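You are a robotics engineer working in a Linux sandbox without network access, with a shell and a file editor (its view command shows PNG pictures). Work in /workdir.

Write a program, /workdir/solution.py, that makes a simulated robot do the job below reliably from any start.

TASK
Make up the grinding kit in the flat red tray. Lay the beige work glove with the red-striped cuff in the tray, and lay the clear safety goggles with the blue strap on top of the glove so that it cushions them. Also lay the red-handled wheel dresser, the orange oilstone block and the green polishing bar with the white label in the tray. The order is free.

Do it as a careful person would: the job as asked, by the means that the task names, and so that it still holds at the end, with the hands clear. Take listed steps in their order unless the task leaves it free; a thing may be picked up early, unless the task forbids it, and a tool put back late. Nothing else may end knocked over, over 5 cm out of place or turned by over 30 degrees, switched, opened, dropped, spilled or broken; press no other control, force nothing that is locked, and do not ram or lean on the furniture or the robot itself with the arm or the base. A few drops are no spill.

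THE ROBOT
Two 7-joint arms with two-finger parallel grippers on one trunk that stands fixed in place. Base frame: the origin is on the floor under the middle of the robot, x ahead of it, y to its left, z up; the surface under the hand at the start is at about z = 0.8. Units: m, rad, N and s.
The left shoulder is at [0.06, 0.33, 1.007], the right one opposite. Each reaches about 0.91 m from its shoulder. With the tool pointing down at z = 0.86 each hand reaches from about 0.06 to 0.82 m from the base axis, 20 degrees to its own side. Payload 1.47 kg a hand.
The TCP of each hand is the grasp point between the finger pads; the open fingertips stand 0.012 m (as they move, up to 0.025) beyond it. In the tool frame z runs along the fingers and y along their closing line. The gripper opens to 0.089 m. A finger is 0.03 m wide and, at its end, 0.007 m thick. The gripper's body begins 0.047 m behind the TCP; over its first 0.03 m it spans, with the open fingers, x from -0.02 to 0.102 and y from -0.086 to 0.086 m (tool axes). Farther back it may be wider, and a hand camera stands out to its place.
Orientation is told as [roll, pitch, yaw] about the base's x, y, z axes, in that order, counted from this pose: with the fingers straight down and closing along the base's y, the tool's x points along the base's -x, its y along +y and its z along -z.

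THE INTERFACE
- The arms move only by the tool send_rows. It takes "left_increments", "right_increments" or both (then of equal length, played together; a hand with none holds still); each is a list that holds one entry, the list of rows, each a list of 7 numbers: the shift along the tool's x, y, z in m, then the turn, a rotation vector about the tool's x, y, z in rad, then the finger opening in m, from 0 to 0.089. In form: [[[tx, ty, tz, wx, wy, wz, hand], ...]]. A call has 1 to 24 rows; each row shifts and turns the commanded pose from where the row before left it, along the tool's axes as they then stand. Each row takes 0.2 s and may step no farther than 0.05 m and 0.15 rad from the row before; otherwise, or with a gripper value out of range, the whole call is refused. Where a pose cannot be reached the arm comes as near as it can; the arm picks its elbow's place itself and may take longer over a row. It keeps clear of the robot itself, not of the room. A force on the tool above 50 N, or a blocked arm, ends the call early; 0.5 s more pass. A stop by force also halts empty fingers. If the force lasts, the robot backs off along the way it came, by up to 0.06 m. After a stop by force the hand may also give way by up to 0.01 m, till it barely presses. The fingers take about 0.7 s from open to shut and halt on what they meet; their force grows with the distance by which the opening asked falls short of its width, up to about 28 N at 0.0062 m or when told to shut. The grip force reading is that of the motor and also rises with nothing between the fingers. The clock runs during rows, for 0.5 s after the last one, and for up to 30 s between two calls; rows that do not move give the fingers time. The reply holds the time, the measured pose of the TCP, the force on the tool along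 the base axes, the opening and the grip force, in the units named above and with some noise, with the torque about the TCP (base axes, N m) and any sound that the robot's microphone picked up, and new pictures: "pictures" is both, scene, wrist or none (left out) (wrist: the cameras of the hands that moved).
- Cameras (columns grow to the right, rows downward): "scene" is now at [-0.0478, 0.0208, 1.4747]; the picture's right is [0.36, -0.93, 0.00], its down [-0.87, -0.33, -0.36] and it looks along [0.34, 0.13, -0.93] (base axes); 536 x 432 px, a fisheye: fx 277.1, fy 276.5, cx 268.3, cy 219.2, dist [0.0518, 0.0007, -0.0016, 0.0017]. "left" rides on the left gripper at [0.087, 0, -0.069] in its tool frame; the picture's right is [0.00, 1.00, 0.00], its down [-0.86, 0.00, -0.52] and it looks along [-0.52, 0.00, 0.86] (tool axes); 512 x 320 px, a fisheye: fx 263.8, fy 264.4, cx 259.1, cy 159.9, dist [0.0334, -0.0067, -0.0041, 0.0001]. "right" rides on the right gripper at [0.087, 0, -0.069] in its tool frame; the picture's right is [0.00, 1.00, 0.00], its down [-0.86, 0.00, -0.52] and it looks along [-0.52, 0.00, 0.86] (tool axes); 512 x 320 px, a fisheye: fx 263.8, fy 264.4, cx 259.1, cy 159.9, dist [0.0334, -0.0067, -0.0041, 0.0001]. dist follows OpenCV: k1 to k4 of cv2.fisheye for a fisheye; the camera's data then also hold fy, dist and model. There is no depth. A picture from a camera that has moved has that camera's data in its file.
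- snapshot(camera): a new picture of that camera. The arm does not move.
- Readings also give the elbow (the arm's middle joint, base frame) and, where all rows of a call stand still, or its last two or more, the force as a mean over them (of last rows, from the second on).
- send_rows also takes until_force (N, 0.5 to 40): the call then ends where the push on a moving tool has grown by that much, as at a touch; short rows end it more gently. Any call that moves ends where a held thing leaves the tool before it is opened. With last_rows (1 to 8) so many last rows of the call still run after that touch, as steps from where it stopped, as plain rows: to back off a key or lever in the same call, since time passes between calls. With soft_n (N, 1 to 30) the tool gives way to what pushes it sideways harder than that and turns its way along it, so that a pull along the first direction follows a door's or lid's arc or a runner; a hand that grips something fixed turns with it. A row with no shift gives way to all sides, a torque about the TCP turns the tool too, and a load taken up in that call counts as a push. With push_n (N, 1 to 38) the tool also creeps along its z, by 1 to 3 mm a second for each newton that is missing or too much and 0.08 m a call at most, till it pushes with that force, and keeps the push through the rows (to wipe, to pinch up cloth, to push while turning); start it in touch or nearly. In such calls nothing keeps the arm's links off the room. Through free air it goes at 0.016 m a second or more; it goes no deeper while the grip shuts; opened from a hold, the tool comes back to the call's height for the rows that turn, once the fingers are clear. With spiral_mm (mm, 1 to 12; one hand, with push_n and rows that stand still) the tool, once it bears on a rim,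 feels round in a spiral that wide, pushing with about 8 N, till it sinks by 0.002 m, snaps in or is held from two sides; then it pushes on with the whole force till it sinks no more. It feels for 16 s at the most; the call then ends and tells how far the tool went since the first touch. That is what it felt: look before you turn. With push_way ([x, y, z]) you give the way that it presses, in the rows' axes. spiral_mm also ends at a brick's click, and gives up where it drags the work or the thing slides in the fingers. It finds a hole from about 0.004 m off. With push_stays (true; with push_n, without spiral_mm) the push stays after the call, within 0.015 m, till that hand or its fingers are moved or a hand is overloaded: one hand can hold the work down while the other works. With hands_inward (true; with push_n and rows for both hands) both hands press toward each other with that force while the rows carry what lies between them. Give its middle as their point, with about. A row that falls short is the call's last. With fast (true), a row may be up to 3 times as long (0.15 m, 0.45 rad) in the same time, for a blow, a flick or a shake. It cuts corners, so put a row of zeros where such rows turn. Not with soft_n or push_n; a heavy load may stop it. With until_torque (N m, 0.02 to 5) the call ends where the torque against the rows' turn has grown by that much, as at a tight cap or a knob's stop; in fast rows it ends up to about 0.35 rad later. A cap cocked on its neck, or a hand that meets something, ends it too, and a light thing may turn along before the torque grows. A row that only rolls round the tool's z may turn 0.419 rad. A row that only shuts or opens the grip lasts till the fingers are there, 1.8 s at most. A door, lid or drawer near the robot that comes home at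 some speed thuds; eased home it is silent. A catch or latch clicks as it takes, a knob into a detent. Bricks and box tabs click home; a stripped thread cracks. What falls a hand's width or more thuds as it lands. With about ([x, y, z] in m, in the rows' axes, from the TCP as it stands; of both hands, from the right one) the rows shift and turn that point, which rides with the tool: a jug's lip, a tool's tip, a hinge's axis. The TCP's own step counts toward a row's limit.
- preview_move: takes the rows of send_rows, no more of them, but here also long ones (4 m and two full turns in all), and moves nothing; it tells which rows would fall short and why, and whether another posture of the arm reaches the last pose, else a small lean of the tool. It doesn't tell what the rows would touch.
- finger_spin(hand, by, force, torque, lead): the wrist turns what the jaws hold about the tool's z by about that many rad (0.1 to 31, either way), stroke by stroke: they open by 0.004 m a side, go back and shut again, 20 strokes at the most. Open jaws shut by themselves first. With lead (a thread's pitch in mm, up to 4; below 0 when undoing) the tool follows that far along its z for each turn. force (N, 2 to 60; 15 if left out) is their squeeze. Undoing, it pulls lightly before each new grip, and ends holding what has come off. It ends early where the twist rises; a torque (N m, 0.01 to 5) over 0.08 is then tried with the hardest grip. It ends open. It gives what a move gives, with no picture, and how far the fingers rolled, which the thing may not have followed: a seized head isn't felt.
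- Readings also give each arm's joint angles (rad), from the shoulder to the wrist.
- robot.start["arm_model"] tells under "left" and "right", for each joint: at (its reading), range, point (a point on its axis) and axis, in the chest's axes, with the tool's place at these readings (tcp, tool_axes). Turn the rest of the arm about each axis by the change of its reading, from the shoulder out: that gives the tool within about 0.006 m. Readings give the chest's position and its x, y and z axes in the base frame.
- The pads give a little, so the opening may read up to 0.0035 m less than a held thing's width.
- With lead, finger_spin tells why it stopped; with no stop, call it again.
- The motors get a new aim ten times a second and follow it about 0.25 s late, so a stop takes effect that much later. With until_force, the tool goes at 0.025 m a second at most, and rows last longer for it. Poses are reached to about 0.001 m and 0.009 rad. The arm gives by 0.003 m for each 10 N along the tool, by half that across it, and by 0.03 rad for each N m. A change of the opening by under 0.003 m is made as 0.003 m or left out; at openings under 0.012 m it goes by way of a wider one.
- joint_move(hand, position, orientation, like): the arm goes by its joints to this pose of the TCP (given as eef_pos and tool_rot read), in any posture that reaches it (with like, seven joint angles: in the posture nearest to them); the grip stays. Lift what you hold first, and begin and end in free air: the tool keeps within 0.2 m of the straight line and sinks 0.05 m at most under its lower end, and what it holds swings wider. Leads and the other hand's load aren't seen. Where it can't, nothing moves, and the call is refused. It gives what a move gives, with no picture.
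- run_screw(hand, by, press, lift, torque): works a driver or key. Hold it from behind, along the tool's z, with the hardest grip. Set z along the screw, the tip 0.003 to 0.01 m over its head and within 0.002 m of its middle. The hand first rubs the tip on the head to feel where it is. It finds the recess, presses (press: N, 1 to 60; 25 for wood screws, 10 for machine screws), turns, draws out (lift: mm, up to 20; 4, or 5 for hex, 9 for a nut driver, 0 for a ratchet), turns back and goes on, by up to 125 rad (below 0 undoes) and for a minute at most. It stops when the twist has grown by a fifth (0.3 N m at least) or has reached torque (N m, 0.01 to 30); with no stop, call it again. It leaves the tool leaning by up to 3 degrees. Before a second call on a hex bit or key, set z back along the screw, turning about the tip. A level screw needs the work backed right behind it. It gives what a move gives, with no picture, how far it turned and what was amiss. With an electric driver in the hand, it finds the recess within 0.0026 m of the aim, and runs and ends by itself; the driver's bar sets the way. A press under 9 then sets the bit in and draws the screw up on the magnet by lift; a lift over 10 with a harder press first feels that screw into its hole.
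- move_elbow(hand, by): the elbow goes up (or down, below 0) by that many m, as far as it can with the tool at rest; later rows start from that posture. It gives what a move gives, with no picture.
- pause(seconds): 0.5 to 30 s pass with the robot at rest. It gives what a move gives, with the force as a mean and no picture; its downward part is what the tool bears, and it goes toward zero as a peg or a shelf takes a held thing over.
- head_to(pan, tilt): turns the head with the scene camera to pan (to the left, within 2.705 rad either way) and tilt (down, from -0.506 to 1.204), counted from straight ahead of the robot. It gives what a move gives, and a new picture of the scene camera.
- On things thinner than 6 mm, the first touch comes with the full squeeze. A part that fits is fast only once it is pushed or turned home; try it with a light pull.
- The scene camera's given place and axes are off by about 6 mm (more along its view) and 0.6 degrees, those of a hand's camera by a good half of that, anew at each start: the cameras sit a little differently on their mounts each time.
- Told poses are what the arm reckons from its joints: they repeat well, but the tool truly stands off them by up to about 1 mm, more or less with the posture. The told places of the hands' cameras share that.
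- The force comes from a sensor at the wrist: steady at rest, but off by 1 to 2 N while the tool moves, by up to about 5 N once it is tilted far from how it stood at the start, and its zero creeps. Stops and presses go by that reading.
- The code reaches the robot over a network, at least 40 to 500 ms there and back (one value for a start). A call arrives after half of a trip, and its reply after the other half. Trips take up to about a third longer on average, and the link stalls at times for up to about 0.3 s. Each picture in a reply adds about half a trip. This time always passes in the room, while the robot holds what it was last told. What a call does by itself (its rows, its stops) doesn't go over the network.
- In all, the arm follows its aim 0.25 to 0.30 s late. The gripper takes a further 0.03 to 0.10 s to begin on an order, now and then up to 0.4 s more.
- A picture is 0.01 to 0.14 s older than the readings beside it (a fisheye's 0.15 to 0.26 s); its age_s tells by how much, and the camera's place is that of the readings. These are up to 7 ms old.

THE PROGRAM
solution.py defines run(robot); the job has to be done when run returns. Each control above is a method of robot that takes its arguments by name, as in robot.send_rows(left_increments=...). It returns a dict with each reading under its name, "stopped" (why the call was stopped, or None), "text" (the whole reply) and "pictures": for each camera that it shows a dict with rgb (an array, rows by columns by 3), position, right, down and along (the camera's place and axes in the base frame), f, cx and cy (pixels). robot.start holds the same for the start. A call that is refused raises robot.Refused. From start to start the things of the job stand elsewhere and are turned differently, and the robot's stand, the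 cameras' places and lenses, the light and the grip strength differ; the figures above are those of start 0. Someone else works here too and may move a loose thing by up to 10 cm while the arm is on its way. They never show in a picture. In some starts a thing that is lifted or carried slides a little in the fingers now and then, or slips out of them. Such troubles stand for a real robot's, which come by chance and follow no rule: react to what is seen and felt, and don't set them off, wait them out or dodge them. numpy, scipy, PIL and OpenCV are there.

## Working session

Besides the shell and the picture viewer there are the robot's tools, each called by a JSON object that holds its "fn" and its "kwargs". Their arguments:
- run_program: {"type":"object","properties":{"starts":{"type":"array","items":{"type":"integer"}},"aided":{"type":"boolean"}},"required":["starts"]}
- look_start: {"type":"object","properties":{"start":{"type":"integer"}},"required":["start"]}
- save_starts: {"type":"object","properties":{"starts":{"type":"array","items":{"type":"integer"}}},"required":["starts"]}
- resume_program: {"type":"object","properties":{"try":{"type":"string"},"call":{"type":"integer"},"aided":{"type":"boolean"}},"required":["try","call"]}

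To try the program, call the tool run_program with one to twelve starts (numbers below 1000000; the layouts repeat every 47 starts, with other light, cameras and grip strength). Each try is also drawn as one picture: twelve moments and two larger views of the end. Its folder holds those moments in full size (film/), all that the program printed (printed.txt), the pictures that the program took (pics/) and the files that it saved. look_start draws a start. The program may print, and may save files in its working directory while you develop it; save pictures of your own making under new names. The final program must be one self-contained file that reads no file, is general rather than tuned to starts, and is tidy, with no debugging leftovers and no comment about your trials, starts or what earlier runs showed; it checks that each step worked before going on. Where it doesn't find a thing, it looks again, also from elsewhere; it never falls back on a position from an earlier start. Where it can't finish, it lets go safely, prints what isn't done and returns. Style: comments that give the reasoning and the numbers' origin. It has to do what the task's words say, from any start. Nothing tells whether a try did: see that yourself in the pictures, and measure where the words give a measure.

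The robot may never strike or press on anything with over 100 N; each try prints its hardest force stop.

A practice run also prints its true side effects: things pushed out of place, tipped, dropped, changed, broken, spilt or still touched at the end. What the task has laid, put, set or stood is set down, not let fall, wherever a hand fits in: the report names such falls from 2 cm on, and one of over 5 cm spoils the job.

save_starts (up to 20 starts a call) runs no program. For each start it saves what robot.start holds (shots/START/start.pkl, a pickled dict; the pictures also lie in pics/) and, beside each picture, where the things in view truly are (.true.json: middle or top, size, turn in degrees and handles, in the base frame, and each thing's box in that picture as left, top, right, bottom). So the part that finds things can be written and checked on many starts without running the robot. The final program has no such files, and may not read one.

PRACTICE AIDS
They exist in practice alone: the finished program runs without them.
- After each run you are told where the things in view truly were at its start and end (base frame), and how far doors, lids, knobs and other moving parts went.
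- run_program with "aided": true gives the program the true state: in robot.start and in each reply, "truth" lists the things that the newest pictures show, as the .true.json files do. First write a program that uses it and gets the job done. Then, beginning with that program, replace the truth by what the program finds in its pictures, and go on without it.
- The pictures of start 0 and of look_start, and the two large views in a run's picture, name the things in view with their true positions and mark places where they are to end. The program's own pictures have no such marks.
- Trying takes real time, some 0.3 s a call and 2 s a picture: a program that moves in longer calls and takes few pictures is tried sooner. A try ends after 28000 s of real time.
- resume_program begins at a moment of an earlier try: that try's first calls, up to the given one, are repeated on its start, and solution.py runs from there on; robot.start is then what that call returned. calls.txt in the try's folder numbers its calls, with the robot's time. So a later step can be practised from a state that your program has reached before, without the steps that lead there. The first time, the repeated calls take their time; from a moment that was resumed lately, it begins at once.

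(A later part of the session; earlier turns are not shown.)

View /workdir/dev/v/a.png

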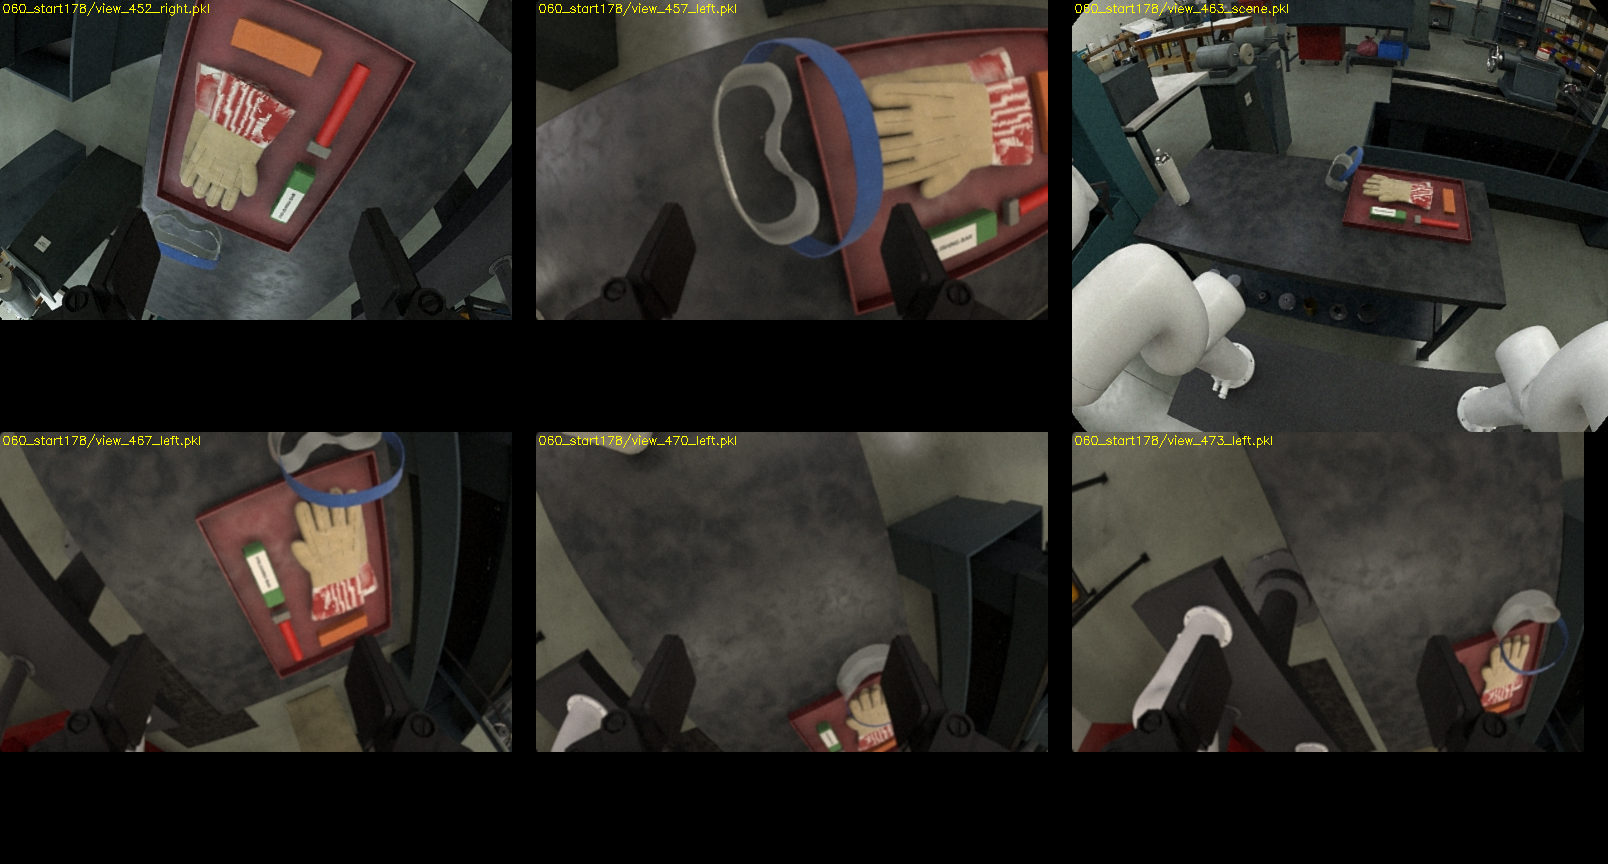

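```bash
cd /workdir && bash dev/build.sh final && wc -l solution.py && awk 'length>100' solution.py | wc -l && cat dev/build.sh && ls runs | tail -20
```

```text
1717 ../../solution.py
1717 solution.py
0
cd /workdir/dev/src
case $1 in
 truth) cat a_base.py c_plan.py d_job.py shim.py shim_truth.py $2 > ../../solution.py;;
 log) cat a_base.py b_see.py c_plan.py d_job.py shim.py $2 > ../../solution.py;;
 final) cat a_base.py b_see.py c_plan.py d_job.py > ../../solution.py;;
esac
python3 -m py_compile ../../solution.py && wc -l ../../solution.py
056_start41
056_start43
059_start36
059_start41
059_start43
059_start83
059_start88
059_start90
060_start173
060_start174
060_start175
060_start176
060_start177
060_start178
060_start179
060_start180
060_start181
060_start182
060_start183
060_start184
```

```bash
cd /workdir && cat dev/src/a_base.py
```

```text
"""Make up the grinding kit in the red tray.

The head camera finds the things roughly and the hand cameras measure them from
close by, by fitting a small coloured model of each to the pictures.  A planner
shares the tray out and picks grips that the arms reach without touching
anything else.  Each thing is carried low, set down by touch and looked at
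again; what is not where it belongs is done anew.

Units are m, rad and N.  The things' sizes and colours, and how the glove bends, were
measured in hand-camera pictures and by touch; the robot's figures come from its
description.  Plans are compared by a cost without unit: 1 is a slight awkwardness,
such as a hand pitched by 0.6 rad, and NEVER marks what cannot be done.
"""
import contextlib
import itertools
from collections import namedtuple

import cv2
import numpy as np
from scipy.spatial import ConvexHull
from scipy.spatial.transform import Rotation

# ------------------------------------------------------------------ the things

BENCH = 0.800                       # height of the bench top
TRAY_FLOOR = BENCH + 0.002
TRAY_ROOM = np.array([0.204, 0.144])    # half the tray's inner length and width

# Length (a thing's own u axis), width (v) and height.  The glove's fingers and
# the dresser's head point along +u; the goggles' lens faces -v.
SIZE = {
    'tray': (0.420, 0.300, 0.025),
    'glove': (0.270, 0.156, 0.026),
    'goggles': (0.164, 0.159, 0.076),
    'bar': (0.120, 0.035, 0.030),
    'stone': (0.120, 0.040, 0.020),
    'dresser': (0.150, 0.036, 0.023),
    'can': (0.062, 0.062, 0.240),   # not part of the job, only to be kept clear of
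}
# The glove's outline, from the cuff round the thumb and the fingers.
GLOVE_SHAPE = np.array([(-0.125, 0.082), (-0.042, 0.064), (0.055, 0.083), (0.062, 0.060),
                        (0.115, 0.058), (0.133, 0.015), (0.128, -0.030), (0.100, -0.064),
                        (-0.045, -0.064), (-0.125, -0.084), (-0.135, -0.030)])
TOOLS = ('bar', 'stone', 'dresser')
# The glove needs the most room to be laid down, and the tall goggles would be
# in the hands' way, so they come last.
ORDER = ('glove',) + TOOLS + ('goggles',)

# Where a thing is: its middle, the heading of its u axis, the height of its foot.
Place = namedtuple('Place', 'x y yaw z')


class Setback(Exception):
    """A step did not work out; the thing has to be looked for and tried again."""


class DeadEnd(Setback):
    """A setback that trying again will seldom mend."""


def support(name):
    """What a thing is to be laid on."""
    return 'glove' if name == 'goggles' else 'tray'


# -------------------------------------------------------------------- geometry

EX, EY, UP = np.eye(3)


def rot(axis, angle):
    """Rotation matrices about a unit axis; angle may be an array."""
    k = np.cross(np.eye(3), axis)
    angle = np.asarray(angle, float)[..., None, None]
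    return np.eye(3) + np.sin(angle) * k + (1 - np.cos(angle)) * (k @ k)


def unit(v):
    return v / (np.linalg.norm(v, axis=-1, keepdims=True) + 1e-12)


def wrap(angle):
    return (angle + np.pi) % (2 * np.pi) - np.pi


def heading(v):
    """Where a vector points, seen from above."""
    return np.arctan2(v[..., 1], v[..., 0])


def to_base(place, points):
    """Points given in a thing's own axes, in the base frame."""
    return np.asarray(points) @ rot(UP, place.yaw).T + [place.x, place.y, place.z]


def to_own(place, points):
    """Points of the base frame, in a thing's own axes."""
    return (np.asarray(points) - [place.x, place.y, place.z]) @ rot(UP, place.yaw)


def pose_at(place, pose):
    """A tool pose (position, axes) given in a thing's own axes, in the base frame."""
    return to_base(place, pose[0]), rot(UP, place.yaw) @ pose[1]


def place_on(under, spot):
    """The place that a spot (a Place in the axes of the thing under it) stands for."""
    x, y, z = to_base(under, [spot.x, spot.y, spot.z])
    return Place(x, y, wrap(under.yaw + spot.yaw), z)


def raised(pose, by):
    return pose[0] + by * UP, pose[1]


def at_height(pose, z):
    return raised(pose, z - pose[0][2])


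def apart(a, b):
    """About how far the parts of a hand-sized thing move from place a to place b."""
    return np.hypot(a.x - b.x, a.y - b.y) + 0.06 * abs(wrap(a.yaw - b.yaw))


def outline(name, step=0.015):
    """Points round a thing's foot, in its own axes."""
    corners = np.array([(-1, 1), (1, 1), (1, -1), (-1, -1)]) * SIZE[name][:2] / 2
    corners = GLOVE_SHAPE if name == 'glove' else corners
    sides = [np.linspace(a, b, int(np.linalg.norm(b - a) / step) + 1, endpoint=False)
             for a, b in zip(corners, np.roll(corners, -1, 0))]
    return np.vstack(sides) @ np.eye(2, 3)


def cover(name, step):
    """Points that tell what a thing lies on.  The glove may hide a tool under its middle."""
    scales = (1, 0.6, 0.2) if name == 'glove' else (1,)
    return np.vstack([scale * outline(name, step / scale) for scale in scales])


def blocks(places, leave_out=()):
    """The things as upright blocks: rows of x, y, yaw, half length, half width, top."""
    rows = []
    for name, place in places.items():
        if name in leave_out:
            continue
        length, width, height = SIZE[name]
        if name == 'tray':          # four walls, 6 mm thick
            parts = [(s * 0.207, 0, 0.003, width / 2, height) for s in (-1, 1)]
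            parts += [(0, s * 0.147, length / 2, 0.003, height) for s in (-1, 1)]
        elif name == 'goggles':     # the tall frame, and the lower strap behind it
            parts = [(0, -0.038, length / 2, 0.042, height), (0, 0.04, 0.078, 0.04, 0.05)]
        elif name == 'can':         # widened: it is seen less exactly, and topples easily
            parts = [(0, 0, length / 2 + 0.005, width / 2 + 0.005, height + 0.01)]
        else:
            parts = [(0, 0, length / 2, width / 2, height)]
        for u, v, half_u, half_v, top in parts:
            x, y, z = to_base(place, [u, v, top])
            rows.append((x, y, place.yaw, half_u, half_v, z))
    return rows


def clearance(points, obstacles):
    """Least distance from each set of points (..., n, 3) to the blocks; below 0 inside."""
    least = np.full(points.shape[:-2], 1.0)
    for x, y, yaw, half_u, half_v, top in obstacles:
        dx, dy, c, s = points[..., 0] - x, points[..., 1] - y, np.cos(yaw), np.sin(yaw)
        beyond = np.stack([abs(dx * c + dy * s) - half_u, abs(dy * c - dx * s) - half_v,
                           points[..., 2] - top])
        distance = np.sqrt((np.maximum(beyond, 0) ** 2).sum(0)) + np.minimum(beyond.max(0), 0)
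        least = np.minimum(least, distance.min(-1))
    return least


def perch(name, place, below):
    """The top of the highest thing that a thing lies across by 6 mm or more, else its foot."""
    inner = cover(name, 0.004) * (1 - 0.012 / np.array(SIZE[name]))
    points = to_base(place._replace(z=BENCH), inner)
    return max([place.z] + [block[-1] for block in blocks(below, [name, 'goggles', 'can'])
                            if clearance(points, [block]) < 0])


def spanned(places):
    """The sides of the area that the things span.  There, at least, the bench is under a thing."""
    points = [to_base(place, outline(name) * (name != 'glove'))     # the glove may overhang
              for name, place in places.items()]
    return ConvexHull(np.vstack(points)[:, :2], qhull_options='QJ').equations


def outside(area, points):
    """How far points lie outside an area; below 0 inside."""
    return (points[..., :2] @ area[:, :2].T + area[:, 2]).max(-1)


# ---------------------------------------------------------------- arm and hand

HANDS = ('left', 'right')
SHOULDER = {'left': np.array([0.06, 0.33, 1.007]), 'right': np.array([0.06, -0.33, 1.007])}
# From robot.start['arm_model']: the two long links, the kink between the forearm's
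# line and its joint axis, and the TCP's place along and off the last joint's axis.
UPPER_ARM, FOREARM, FOREARM_KINK, HAND_LENGTH, WRIST_OFFSET = 0.298, 0.351, 0.222, 0.247, 0.076
WIDEST = 0.089
CAMERA = np.array([0.087, 0.0, -0.069])     # the hand camera, in tool axes
SIGHT = 0.47    # this far off the tool's axis it sees a thing in the middle, clear of the fingers
ZERO_TURN = np.diag([-1.0, 1.0, -1.0])      # the tool's axes at roll = pitch = yaw = 0
NEVER = 1e6                                 # the cost of what cannot be done


def other(hand):
    return HANDS[hand == 'left']


def nearer_hand(place):
    return HANDS[int(place.y < 0)]


def tool_axes(towards, pitch=0.0, roll=0.0):
    """Fingers down and the camera side heading `towards`; pitch lifts that side."""
    return rot(UP, towards) @ rot(EX, roll) @ rot(EY, -np.asarray(pitch)) @ np.diag([1.0, -1, -1])


def overhang(opening):
    """How far the fingertips stand beyond the TCP: they swing on links 55 mm long."""
    return np.sqrt(0.055 ** 2 - (opening / 2 - 0.009) ** 2) - 0.0293


def finger_points(opening):
    """Points on the two fingers, in tool axes; the first twelve are the tips."""
    profile = [(0, 0), (0.007, 0), (0.011, 0.008), (0.012, 0.022), (0.012, 0.035),
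               (0.024, 0.048), (0.040, 0.060)]      # outwards from the pad, back from the tip
    return np.array([(x, side * (opening / 2 + out), overhang(opening) - back)
                     for out, back in profile for side in (-1, 1) for x in (-0.015, 0, 0.015)])


def hand_points(opening):
    """Points on the whole hand.  The body is as told, and narrows with the opening."""
    half = max(0.05, opening / 2 + 0.042)
    ys = np.linspace(-half, half, 5)
    body = [(x, y, -0.047) for x in np.linspace(-0.02, 0.102, 5) for y in ys]
    body += [(x, y, z) for z in (-0.08, -0.13) for x in (-0.04, 0.035, 0.11) for y in ys]
    body += [(0.05 * np.cos(a), 0.05 * np.sin(a), z)
             for z in (-0.18, -0.23) for a in np.arange(8) * np.pi / 4]
    return np.vstack([finger_points(opening), body])


def carried(points, pose):
    """Points in tool axes, in the base frame for each of many poses."""
    return points @ np.swapaxes(pose[1], -1, -2) + pose[0][..., None, :]


def posture(hand, pose):
    """The elbow-up arm for tool poses: its wrist, its reach, the wrist's bend and twist.

    The wrist joint sits off the tool's axis, on the forearm's side, so wrist and
    forearm are found in turns.  The twist is 0 with the camera facing outwards.
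    """
    position, axes = pose
    along = axes[..., 2]
    forearm = unit((position - SHOULDER[hand]) * [1, 1, 0])
    bend = np.ones(position.shape[:-1])
    for _ in range(4):
        # The arm passes a straight wrist without flipping it, by moving its elbow.
        side = forearm + 1.5 * np.maximum(0.5 - bend, 0)[..., None] * UP
        outwards = unit(side - (side * along).sum(-1, keepdims=True) * along)
        wrist = position - HAND_LENGTH * along - WRIST_OFFSET * outwards
        line = wrist - SHOULDER[hand]
        reach = np.linalg.norm(line, axis=-1)
        cosine = (FOREARM ** 2 + reach ** 2 - UPPER_ARM ** 2) / (2 * FOREARM * reach)
        slope = np.arcsin(line[..., 2] / reach) - np.arccos(np.clip(cosine, -1, 1)) - FOREARM_KINK
        forearm = (np.cos(slope)[..., None] * unit(line * [1, 1, 0])
                   + np.sin(slope)[..., None] * UP)
        bend = np.arctan2((forearm * outwards).sum(-1), (forearm * along).sum(-1))
    twist = np.arctan2((outwards * axes[..., 1]).sum(-1), (outwards * axes[..., 0]).sum(-1))
    return wrist, reach, bend, twist


def penalty(value, easy, limit):
    """0 on the easy side, growing to 2 at the limit, and beyond that twice NEVER and more."""
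    share = np.maximum((value - easy) / (limit - easy), 0)
    return 2 * np.where(share > 1, NEVER * share, share ** 2)


def strain(hand, pose):
    """What tool poses cost the arm.

    It is stretched out at 0.649 m; a straight wrist is a singularity; the last
    joint ends at 3.05 rad.  Near each of these the elbow would swing about.
    Within 0.245 m of the other shoulder, seen from above, the hand meets that arm.
    """
    _, reach, bend, twist = posture(hand, pose)
    across = -np.sign(SHOULDER[hand][1]) * pose[0][..., 1]      # towards the other arm
    room = np.linalg.norm((pose[0] - SHOULDER[other(hand)])[..., :2], axis=-1)
    return (penalty(reach, 0.60, 0.642) + penalty(reach, 0.26, 0.17)
            + 4 * penalty(bend, 0.6, -0.25) + penalty(abs(twist), 2.1, 2.75)
            + 2 * penalty(across, 0.1, 0.42) + 2 * penalty(room, 0.32, 0.245))


def crowding(gap):
    """What a gap costs: the things' places are known to about 3 mm."""
    return 2 * penalty(gap, 0.022, 0.003)


def effort(hand, pose, opening, obstacles):
    """Strain, plus the cost of coming near the obstacles with hand or wrist."""
    pose = np.broadcast_arrays(pose[0], pose[1][..., 0])[0], pose[1]
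    points = carried(hand_points(opening), pose)
    wrist = posture(hand, pose)[0][..., None, :]
    gap = np.minimum(clearance(points, obstacles), clearance(wrist, obstacles) - 0.07)
    too_low = points[..., 18:, 2].min(-1) < BENCH + 0.006      # all but the fingers' ends
    return strain(hand, pose) + crowding(gap) + NEVER * too_low


def between(a, b, shares, turn=None):
    """Poses at shares (0 to 1) of the way from a to b, turning by `turn` about the upright."""
    if turn is None:
        turn = wrap(heading(b[1][:, 0]) - heading(a[1][:, 0]))
    rest = Rotation.from_matrix(a[1].T @ rot(UP, -turn) @ b[1]).as_rotvec()
    axes = rot(UP, turn * shares) @ a[1] @ rot(unit(rest), np.linalg.norm(rest) * shares)
    return a[0] + shares[:, None] * (b[0] - a[0]), axes


def route(hand, start, goal, opening, obstacles, load=None, area=None):
    """The cheapest of a family of ways from start to goal: a list of poses, and its cost.

    The ways rise by more or less, bow towards the shoulder (a far hand cannot turn
    freely) or away from it, and do their turning early or late.
    load: points on what the hand holds, measured from the TCP at the start.  As it
    may slip, its middle is kept over the area where the bench is known to be.
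    """
    swing = wrap(heading(goal[0] - SHOULDER[hand]) - heading(start[0] - SHOULDER[hand]))
    # Of the two ways round, take the one that does not pass the last joint's end.
    turn = swing + posture(hand, goal)[3] - posture(hand, start)[3]
    turn += wrap(heading(goal[1][:, 0]) - heading(start[1][:, 0]) - turn)
    shares = np.linspace(0, 1, 25)
    timings = (shares, np.clip(1.6 * shares - 0.6, 0, 1), np.clip(1.6 * shares, 0, 1))
    inwards = unit((SHOULDER[hand] - (start[0] + goal[0]) / 2) * [1, 1, 0])
    best, best_cost = None, np.inf
    for rise, bow, timing in itertools.product((0, 0.02, 0.045, 0.09, 0.16),
                                               (0, 0.05, -0.07, 0.1, 0.17), timings):
        cost = (20 if load is None else 100) * rise + 10 * abs(bow) + 0.2 * (timing is not shares)
        if cost >= best_cost:
            continue
        positions = between(start, goal, shares)[0]
        positions += np.outer(bow * np.sin(np.pi * shares), inwards)
        positions[:, 2] = np.maximum(positions[:, 2], min(start[0][2], goal[0][2]) + rise)
        way = positions, between(start, goal, timing, turn)[1]
        costs = effort(hand, way, opening, obstacles)
        if load is not None:
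            points = carried(load, (positions, rot(UP, turn * timing)))
            costs += (penalty(clearance(points, obstacles), 0.012, 0.003)
                      + 100 * np.maximum(outside(area, points.mean(1)), 0))
        cost += costs.max() + costs.mean()
        if cost < best_cost:
            best, best_cost = way, cost
    # One pose for every 30 mm, or for every 0.12 rad, describes the way well enough.
    count = max(np.linalg.norm(np.diff(best[0], axis=0), axis=1).sum() / 0.03, abs(turn) / 0.12, 1)
    keep = np.unique(np.linspace(0, 24, int(np.ceil(count)) + 1).round().astype(int))
    return list(zip(best[0][keep], best[1][keep])) + [goal], best_cost


def lookout(hand, target, axes, distance, obstacles):
    """A pose near the given axes from which the hand camera sees the target.

    Leaning the hand outwards brings far targets in reach, but a slanting look
    measures less well.  The TCP stays 60 to 100 mm over the bench at the least.
    """
    sight = CAMERA + distance * np.array([-np.sin(SIGHT), 0, np.cos(SIGHT)])
    sideways = np.cross(unit((target - SHOULDER[hand]) * [1, 1, 0]), UP)
    leans, turns = np.array(list(itertools.product(np.arange(-0.4, 0.95, 0.1),
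                                                   np.arange(-3, 3.1, 0.5)))).T
    options = rot(sideways, leans) @ rot(UP, turns) @ axes
    poses = target - options @ sight, options
    steepness = np.arccos(-(options @ unit(sight - CAMERA))[:, 2])
    costs = (effort(hand, poses, WIDEST, obstacles) + 2 * abs(leans) + abs(turns)
             + penalty(steepness, 0.5, 1.1) + penalty(poses[0][:, 2], BENCH + 0.1, BENCH + 0.06))
    best = costs.argmin()
    return poses[0][best], poses[1][best]
```

```bash
cd /workdir && cat dev/src/b_see.py
```

```text
# ---------------------------------------------------------------------- seeing

# A part of a thing that shows in one colour: an upright prism.  Its outline is kept
# as points with their outward normals, and the heights of its lower and upper edge.
Part = namedtuple('Part', 'colour points normals heights')
EDGE_STEP = 0.006


def prism(colour, corners, heights=(), closed=True):
    """A Part from its corners (u, v) or (u, v, low, high), clockwise and in mm."""
    corners = np.array([(*corner, *heights)[:4] for corner in corners + corners[:closed]]) / 1000
    points, normals = [], []
    for a, b in zip(corners, corners[1:]):
        count = int(np.linalg.norm((b - a)[:2]) / EDGE_STEP) + 1
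        points += [a + (b - a) * (i + 0.5) / count for i in range(count)]
        normals += [unit(np.array([a[1] - b[1], b[0] - a[0], 0]))] * count
    points = np.array(points)
    return Part(colour, points[:, :2] @ np.eye(2, 3), np.array(normals), points[:, 2:])


def box(back, front, half_width):
    """A rectangle's corners, clockwise."""
    return [(back, half_width), (front, half_width), (front, -half_width), (back, -half_width)]


def mirrored(half):
    """A line of corners from the middle (u = 0) outwards, with its mirror image before it."""
    return [(-u, *rest) for u, *rest in half[:0:-1]] + half


# The outlines were fitted to hand-camera pictures from many sides.  Of the glove only
# the leather is used, as the cuff is too like the tray; a second layer shows at -v.
LEATHER = [(-42, 64), (-8, 61), (15, 74), (51, 81), (62, 70), (55, 57), (111, 57), (120, 42),
           (107, 31), (123, 23), (124, 12), (112, 3), (119, -17), (109, -26), (98, -32),
           (104, -43), (96, -63, 1, 7), (-45, -64, 1, 7), (-45, -37, 1, 7), (-53, -33)]
MODEL = {
    'tray': [prism('red', box(-210, 210, 150), (0, 25))],
    'glove': [prism('beige', LEATHER, (19, 22))],
    # After a fall it may lie on its other face, or stand in a hump with its sides drawn in.
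    'flipped glove': [prism('beige', [(u, -v) for u, v, *_ in LEATHER[::-1]], (4, 20))],
    'humped glove': [prism('beige', [(-45, 40), (20, 52), (55, 54), (66, 36), (108, 28), (122, 5),
                                     (112, -25), (70, -48), (-45, -42)], (10, 30))],
    # The strap, which sags towards its back, and the frame round the clear lens.
    'goggles': [
        prism('blue', mirrored([(0, 78, 2, 20), (26, 78, 2, 20), (55, 67, 9, 27), (76, 46, 16, 34),
                                (83, 19, 23, 41), (78, -6, 29, 47)])
              + mirrored([(0, 75, 2, 20), (25, 75, 2, 20), (53, 64, 9, 27), (73, 44, 16, 34),
                          (80, 19, 23, 41), (75, -6, 29, 47)])[::-1]),
        prism('pale', mirrored([(0, -39, 23, 72), (29, -34, 9, 72), (54, -22, 0, 64),
                                (76, -4, 26, 48)])
              + mirrored([(0, -80, 28, 76), (34, -75, 14, 75), (69, -53, 12, 69),
                          (75, -35, 11, 54)])[::-1])],
    'bar': [prism('green', box(-60, 60, 17.5), (2, 28))],
    'stone': [prism('orange', box(-60, 60, 20), (1, 19))],
    'dresser': [prism('scarlet', box(-76, 59, 11), (6, 17)),
                prism('pale', box(59, 74, 18), (0, 23), closed=False)],
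    'can': [prism('pale', [(31 * np.cos(a), -31 * np.sin(a)) for a in np.arange(16) * np.pi / 8],
                  (0, 200))],
}
SYMMETRIC = ('tray', 'bar', 'stone', 'can')     # these look the same end for end
# The part of the bench plane that is searched, in cells of 4 mm: the bench and a margin.
CELL = 0.004
GROUND = np.stack(np.meshgrid(np.arange(0.16, 1.04, CELL), np.arange(-0.62, 1.0, CELL), BENCH),
                  -1)[:, :, 0]

# What a picture shows of a thing: its model and place, the share of its outline that is
# in view, the share of that which lies on a colour edge, and how far off it may be.
Sighting = namedtuple('Sighting', 'shape place shown match doubt')

# For each point of a silhouette: its normal, how far along that it goes with the thing's
# shift and turn, how far out the picture's edge lies, that edge's strength, and the fall
# in colour at the point itself (NaN out of view).
Edges = namedtuple('Edges', 'points normals slopes misses weights falls')


def nudged(place, step):
    """A place after a small step: x, y, and a turn given as the way it makes at 60 mm."""
    return Place(place.x + step[0], place.y + step[1], wrap(place.yaw + step[2] / 0.06), place.z)


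def ramp(value, zero, one):
    """A soft threshold: 0 at `zero` and beyond, 1 at `one` and beyond."""
    return np.clip((value - zero) / (one - zero), 0, 1)


class Picture:
    """A camera's picture as maps of how much each pixel has each of the things' colours."""

    def __init__(self, camera, mount=None, fingers=()):
        """camera: a picture as the robot gives it.  fingers: sets of points that hide things."""
        self.camera = camera
        self.aim(np.zeros(6) if mount is None else mount)
        rgb = cv2.GaussianBlur(np.asarray(camera['rgb'], np.float32), (0, 0), 0.7) + 4
        for points in fingers:
            hull = cv2.convexHull(self.pixels(points).round().astype(np.int32))
            hidden = cv2.fillConvexPoly(np.zeros(rgb.shape[:2], np.uint8), hull, 1)
            rgb[cv2.dilate(hidden, np.ones((21, 21))) > 0] = np.nan
        # Colour ratios do not change with the light's strength; the grey bench shows its cast.
        ratios = np.log(rgb[..., ::2] / rgb[..., 1:2])
        bench = self.sample(ratios, GROUND[70:340:3, 65:170:3]).reshape(-1, 2)
        grey = bench[abs(bench).max(1) < 0.25]
        r, b = np.moveaxis(ratios - np.median(np.vstack([grey, np.zeros((50, 2))]), 0), -1, 0)
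        # Each ramp spans the gap between a thing's colour and its nearest neighbour's:
        # the dull red tray, the bright red handle, the orange stone, the beige leather.
        light, self.brightness = np.log(rgb.max(-1)), rgb[..., 1]
        lit = ramp(light, 3.4, 4.2)     # in the dark, grain makes any colour
        red = ramp(b, -0.33, -0.18)
        colourless = ramp(np.hypot(r, b), 0.26, 0.14)
        green = lit * ramp(np.minimum(-r, -b), 0.08, 0.24)
        span = int(0.1 * camera['f'] / (self.eye[2] - BENCH))       # the label is within 50 mm
        beside_green = cv2.dilate(np.nan_to_num(green), np.ones((span, span)))
        self.colours = {
            'red': red * ramp(r, 0.1, 0.35) * ramp(light, 3.0, 3.6),
            'scarlet': red * ramp(r, 0.62, 0.98) * ramp(light, 4.2, 4.8),
            'orange': lit * ramp(r, 0.22, 0.45) * ramp(-b, 0.18, 0.36),
            'beige': (ramp(light, 4.0, 4.9) * ramp(-b, 0.07, 0.17)
                      * ramp(r, 0.36, 0.22) * ramp(r, -0.03, 0.05)),
            'green': np.maximum(green, beside_green * colourless * ramp(light, 4.8, 5.1)),
            'blue': lit * ramp(b, 0.03, 0.2),
            'pale': colourless * ramp(light, 3.9, 5.3),
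        }

    def aim(self, mount):
        """Set the camera's pose: as told, plus the mount's shift and turn in its own axes."""
        told = np.array([self.camera[axis] for axis in ('right', 'down', 'along')]).T
        self.eye = self.camera['position'] + told @ mount[:3]
        self.axes = told @ Rotation.from_rotvec(mount[3:]).as_matrix()

    def pixels(self, points):
        """Where points appear, by OpenCV's fisheye model."""
        c = self.camera
        x, y, z = np.moveaxis((points - self.eye) @ self.axes, -1, 0)
        radius = np.hypot(x, y) + 1e-9
        angle = np.minimum(np.arctan2(radius, z), 1.5)
        scale = angle * np.polyval([*c['dist'][::-1], 1], angle ** 2) / radius
        return np.stack([c['cx'] + c['f'] * scale * x, c['cy'] + c['fy'] * scale * y], -1)

    def sample(self, image, points):
        """An image's values at a grid of points; NaN where they are not in view."""
        return cv2.remap(image.astype(np.float32), self.pixels(points).astype(np.float32), None,
                         cv2.INTER_LINEAR, borderValue=(np.nan,) * 4)

    def guesses(self, shape):
        """The likeliest places for a thing: a template of it is slid over the bench's plane."""
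        layers = []
        for part in MODEL[shape]:
            low, high = part.heights.mean(0)
            # A tall thing's picture is smeared over the plane: it is taken slice by slice.
            for height in np.linspace(low, high, 3) if high - low > 0.1 else [(low + high) / 2]:
                ground = self.sample(self.colours[part.colour], GROUND + height * UP)
                layers.append((part, np.nan_to_num(ground)))
        # Templates come every 10 degrees.  The colour counts inside, and against in a 40 mm band.
        radius = max(np.linalg.norm(part.points, axis=1).max() for part in MODEL[shape])
        half = int(radius / CELL) + 12
        yaws = np.arange(1 if shape == 'can' else 18 if shape in SYMMETRIC else 36) * np.pi / 18
        scores = np.zeros((len(yaws), *GROUND.shape[:2]), np.float32)
        for (i, yaw), (part, ground) in itertools.product(enumerate(yaws), layers):
            corners = ((part.points @ rot(UP, yaw).T)[:, :2] / CELL + half).round().astype(np.int32)
            inside = cv2.fillPoly(np.zeros((2 * half + 1,) * 2, np.float32), [corners], 1)
            around = cv2.dilate(inside, np.ones((21, 21))) - inside
            scores[i] += cv2.filter2D(ground, -1, inside / inside.sum() - around / around.sum())
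        found = []      # the three best peaks that lie 50 mm or 0.6 rad apart
        while len(found) < 3 and scores.max() > 0.15 * len(layers):
            i, row, column = np.unravel_index(scores.argmax(), scores.shape)
            found.append(Place(*GROUND[row, column, :2], wrap(yaws[i]), BENCH))
            scores[np.ix_(abs(wrap(yaws - yaws[i])) < 0.6,
                          abs(GROUND[:, 0, 1] - found[-1].y) < 0.05,
                          abs(GROUND[0, :, 0] - found[-1].x) < 0.05)] = 0
        return found

    def silhouette(self, part, place):
        """Points on a part's outline as the camera sees it, and their level outward normals."""
        points, normals = to_base(place, part.points), part.normals @ rot(UP, place.yaw).T
        # A side that faces the camera shows its lower edge, the others their upper one.
        facing = ((self.eye - points) * normals).sum(1) > 0
        rows = [(points + np.outer(np.where(facing, *part.heights.T), UP), normals)]
        for i in np.flatnonzero(facing != np.roll(facing, 1)):      # the upright edges between
            across = np.cross(unit(points[i] - self.eye), UP)
            low, high = part.heights[i] + [0.015, -0.015]
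            heights = np.arange(low, high, EDGE_STEP / np.linalg.norm(across))
            across = unit(across) * np.sign(across @ (normals[i] + normals[i - 1]))
            rows.append(((points[i] + points[i - 1]) / 2 + np.outer(heights, UP),
                         np.tile(across, (len(heights), 1))))
        return [np.vstack(column) for column in zip(*rows)]

    def edges(self, shape, place, reach):
        """Look along a thing's silhouette for edges of its colours, about `reach` to each side."""
        distance = np.linalg.norm(self.eye - to_base(place, [0, 0, 0]))
        pixel = max(distance / self.camera['f'], 0.0012)    # a pixel's size there, or the blur's
        reach = max(reach, pixel)
        half = int(2 * reach / pixel) + 3
        offsets, rows = np.arange(-half, half + 1) * pixel, []
        for part in MODEL[shape]:
            points, normals = self.silhouette(part, place)
            colour = self.sample(self.colours[part.colour],
                                 points[:, None] + offsets[:, None] * normals[:, None])
            rows.append((points, normals, colour[:, :-4] - colour[:, 4:]))  # its fall over 4 pixels
        points, normals, falls = (np.vstack(column) for column in zip(*rows))
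        offsets = offsets[2:-2]
        pulls = np.maximum(np.nan_to_num(falls), 0) ** 2 * np.exp(-(offsets / reach) ** 2 / 2)
        levers = np.cross(points - [place.x, place.y, 0], normals)[:, 2]
        return Edges(points, normals, np.c_[normals[:, :2], levers / 0.06],
                     pulls @ offsets / (pulls.sum(1) + 1e-6), np.sqrt(pulls.max(1)),
                     falls[:, half - 3:half].max(1))

    def fit(self, name, shape, place, places):
        """Shift and turn a thing's model till its silhouette lies on the picture's edges.

        Each round is a least-squares step, with edges sought in an ever narrower band.
        """
        for reach in np.geomspace(0.016, 0.002, 10):
            place = place._replace(z=foot_height(name, place, places))
            edges = self.edges(shape, place, reach)
            weighted = edges.slopes.T * edges.weights
            stiffness = weighted @ edges.slopes + 0.3 * np.eye(3)   # what no edge tells stays put
            place = nudged(place, np.linalg.solve(stiffness, weighted @ edges.misses))
        shown = np.isfinite(edges.falls)
        match = ramp(edges.falls[shown], 0.1, 0.4).sum() / max(shown.sum(), 1)
        # The camera's place is off by about a hundredth of the distance, and more at a slant.
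        sight = self.eye - to_base(place, [0, 0, 0])
        doubt = 0.01 * sight @ sight / sight[2] + 0.01 * np.trace(np.linalg.inv(stiffness)[:2, :2])
        if name in places and name in SYMMETRIC:        # keep its ends as they were called
            known = places[name].yaw
            place = place._replace(yaw=known + wrap(2 * (place.yaw - known)) / 2)
        return Sighting(shape, place, shown.mean(), match, doubt)

    def shows_cuff(self, glove):
        """Whether the cuff lies where a place would have it, as far as can be seen.

        Its white stripes have at least 0.8 of the leather's brightness, tray and bench 0.6 at most.
        """
        u, v = np.meshgrid(np.arange(-0.115, 0.08, 0.003), np.arange(-0.024, 0.025, 0.003))
        light = self.sample(self.brightness, to_base(glove, np.dstack([u, v, 0 * u + 0.025])))
        cuff, leather = np.nan_to_num(light[u < -0.07], nan=255), np.nan_to_num(light[u > 0])
        return np.percentile(cuff, 80) > 0.72 * np.median(leather)

    def find(self, name, places, least=0.5, shapes=()):
        """The best sighting of a thing, or None.  Its last place is believed more readily.

        least: the match asked for.  A thing that lies flat and in full view gives about 0.9.
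        shapes: the models to try instead of its usual one.
        A sighting that may be off by 35 mm, a tool's width, is of no use.
        """
        sightings = []
        for shape in shapes or [name]:
            fits = [self.fit(name, shape, guess, places) for guess in self.guesses(shape)]
            sightings += [s for s in fits if s.shown > 0.7 and s.match > least + 0.1]
            again = name in places and self.fit(name, shape, places[name], places)
            if again and again.shown > 0.25 and again.match > least:
                sightings.append(again._replace(match=again.match + 0.02))
        if len(shapes) > 1:     # a fair match may be another of the glove's shapes, end for end
            sightings = [s for s in sightings if s.match > 0.85 or self.shows_cuff(s.place)]
        return max([s for s in sightings if s.doubt < 0.035],
                   key=lambda s: s.shown * (s.match - least + 0.1), default=None)


def foot_height(name, place, places):
    """The height of what a thing at this place rests on."""
    if name != 'tray':
        for under, half, top in (('glove', (0.125, 0.07), SIZE['glove'][2]),
                                 ('tray', TRAY_ROOM, TRAY_FLOOR - BENCH)):
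            if under in places and under != name:
                if (abs(to_own(places[under], [place.x, place.y, 0])[:2]) < half).all():
                    return places[under].z + top
    return BENCH


def mount_error(pictures, tray):
    """A hand camera's true shift and turn, from its pictures of the tray at several headings.

    The mount's error turns with the hand and the tray does not, so one least-squares
    fit of all the edges tells them apart.  It also allows for blur widening the tray.
    """
    mount = np.zeros(6)
    for reach in (0.012, 0.006, 0.003, 0.002):
        rows = []
        for picture in pictures:
            picture.aim(mount)
            points, normals, slopes, misses, weights, _ = picture.edges('tray', tray, reach)
            rays = points - picture.eye
            # How far a measured edge goes along its normal as its ray is shifted.
            drift = normals - np.outer((normals * rays).sum(1) / rays[:, 2], UP)
            width = np.linalg.norm(rays, axis=1) * np.linalg.norm(drift, axis=1)
            row = np.c_[-drift @ picture.axes, np.cross(drift, rays) @ picture.axes,
                        slopes, width, misses]
            rows.append(weights[:, None] * row / 0.002)     # an edge is good to 2 mm
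        # What the pictures leave open stays small: the mount is good to 3 mm and 0.3 degrees.
        usual = np.repeat([0.003, 0.005], 3)
        rows = np.vstack(rows + [np.c_[np.diag(1 / usual), np.zeros((6, 4)), -mount / usual]])
        step = np.linalg.lstsq(rows[:, :-1], rows[:, -1], rcond=None)[0]
        mount, tray = mount + step[:6], nudged(tray, step[6:9])
    return mount
```

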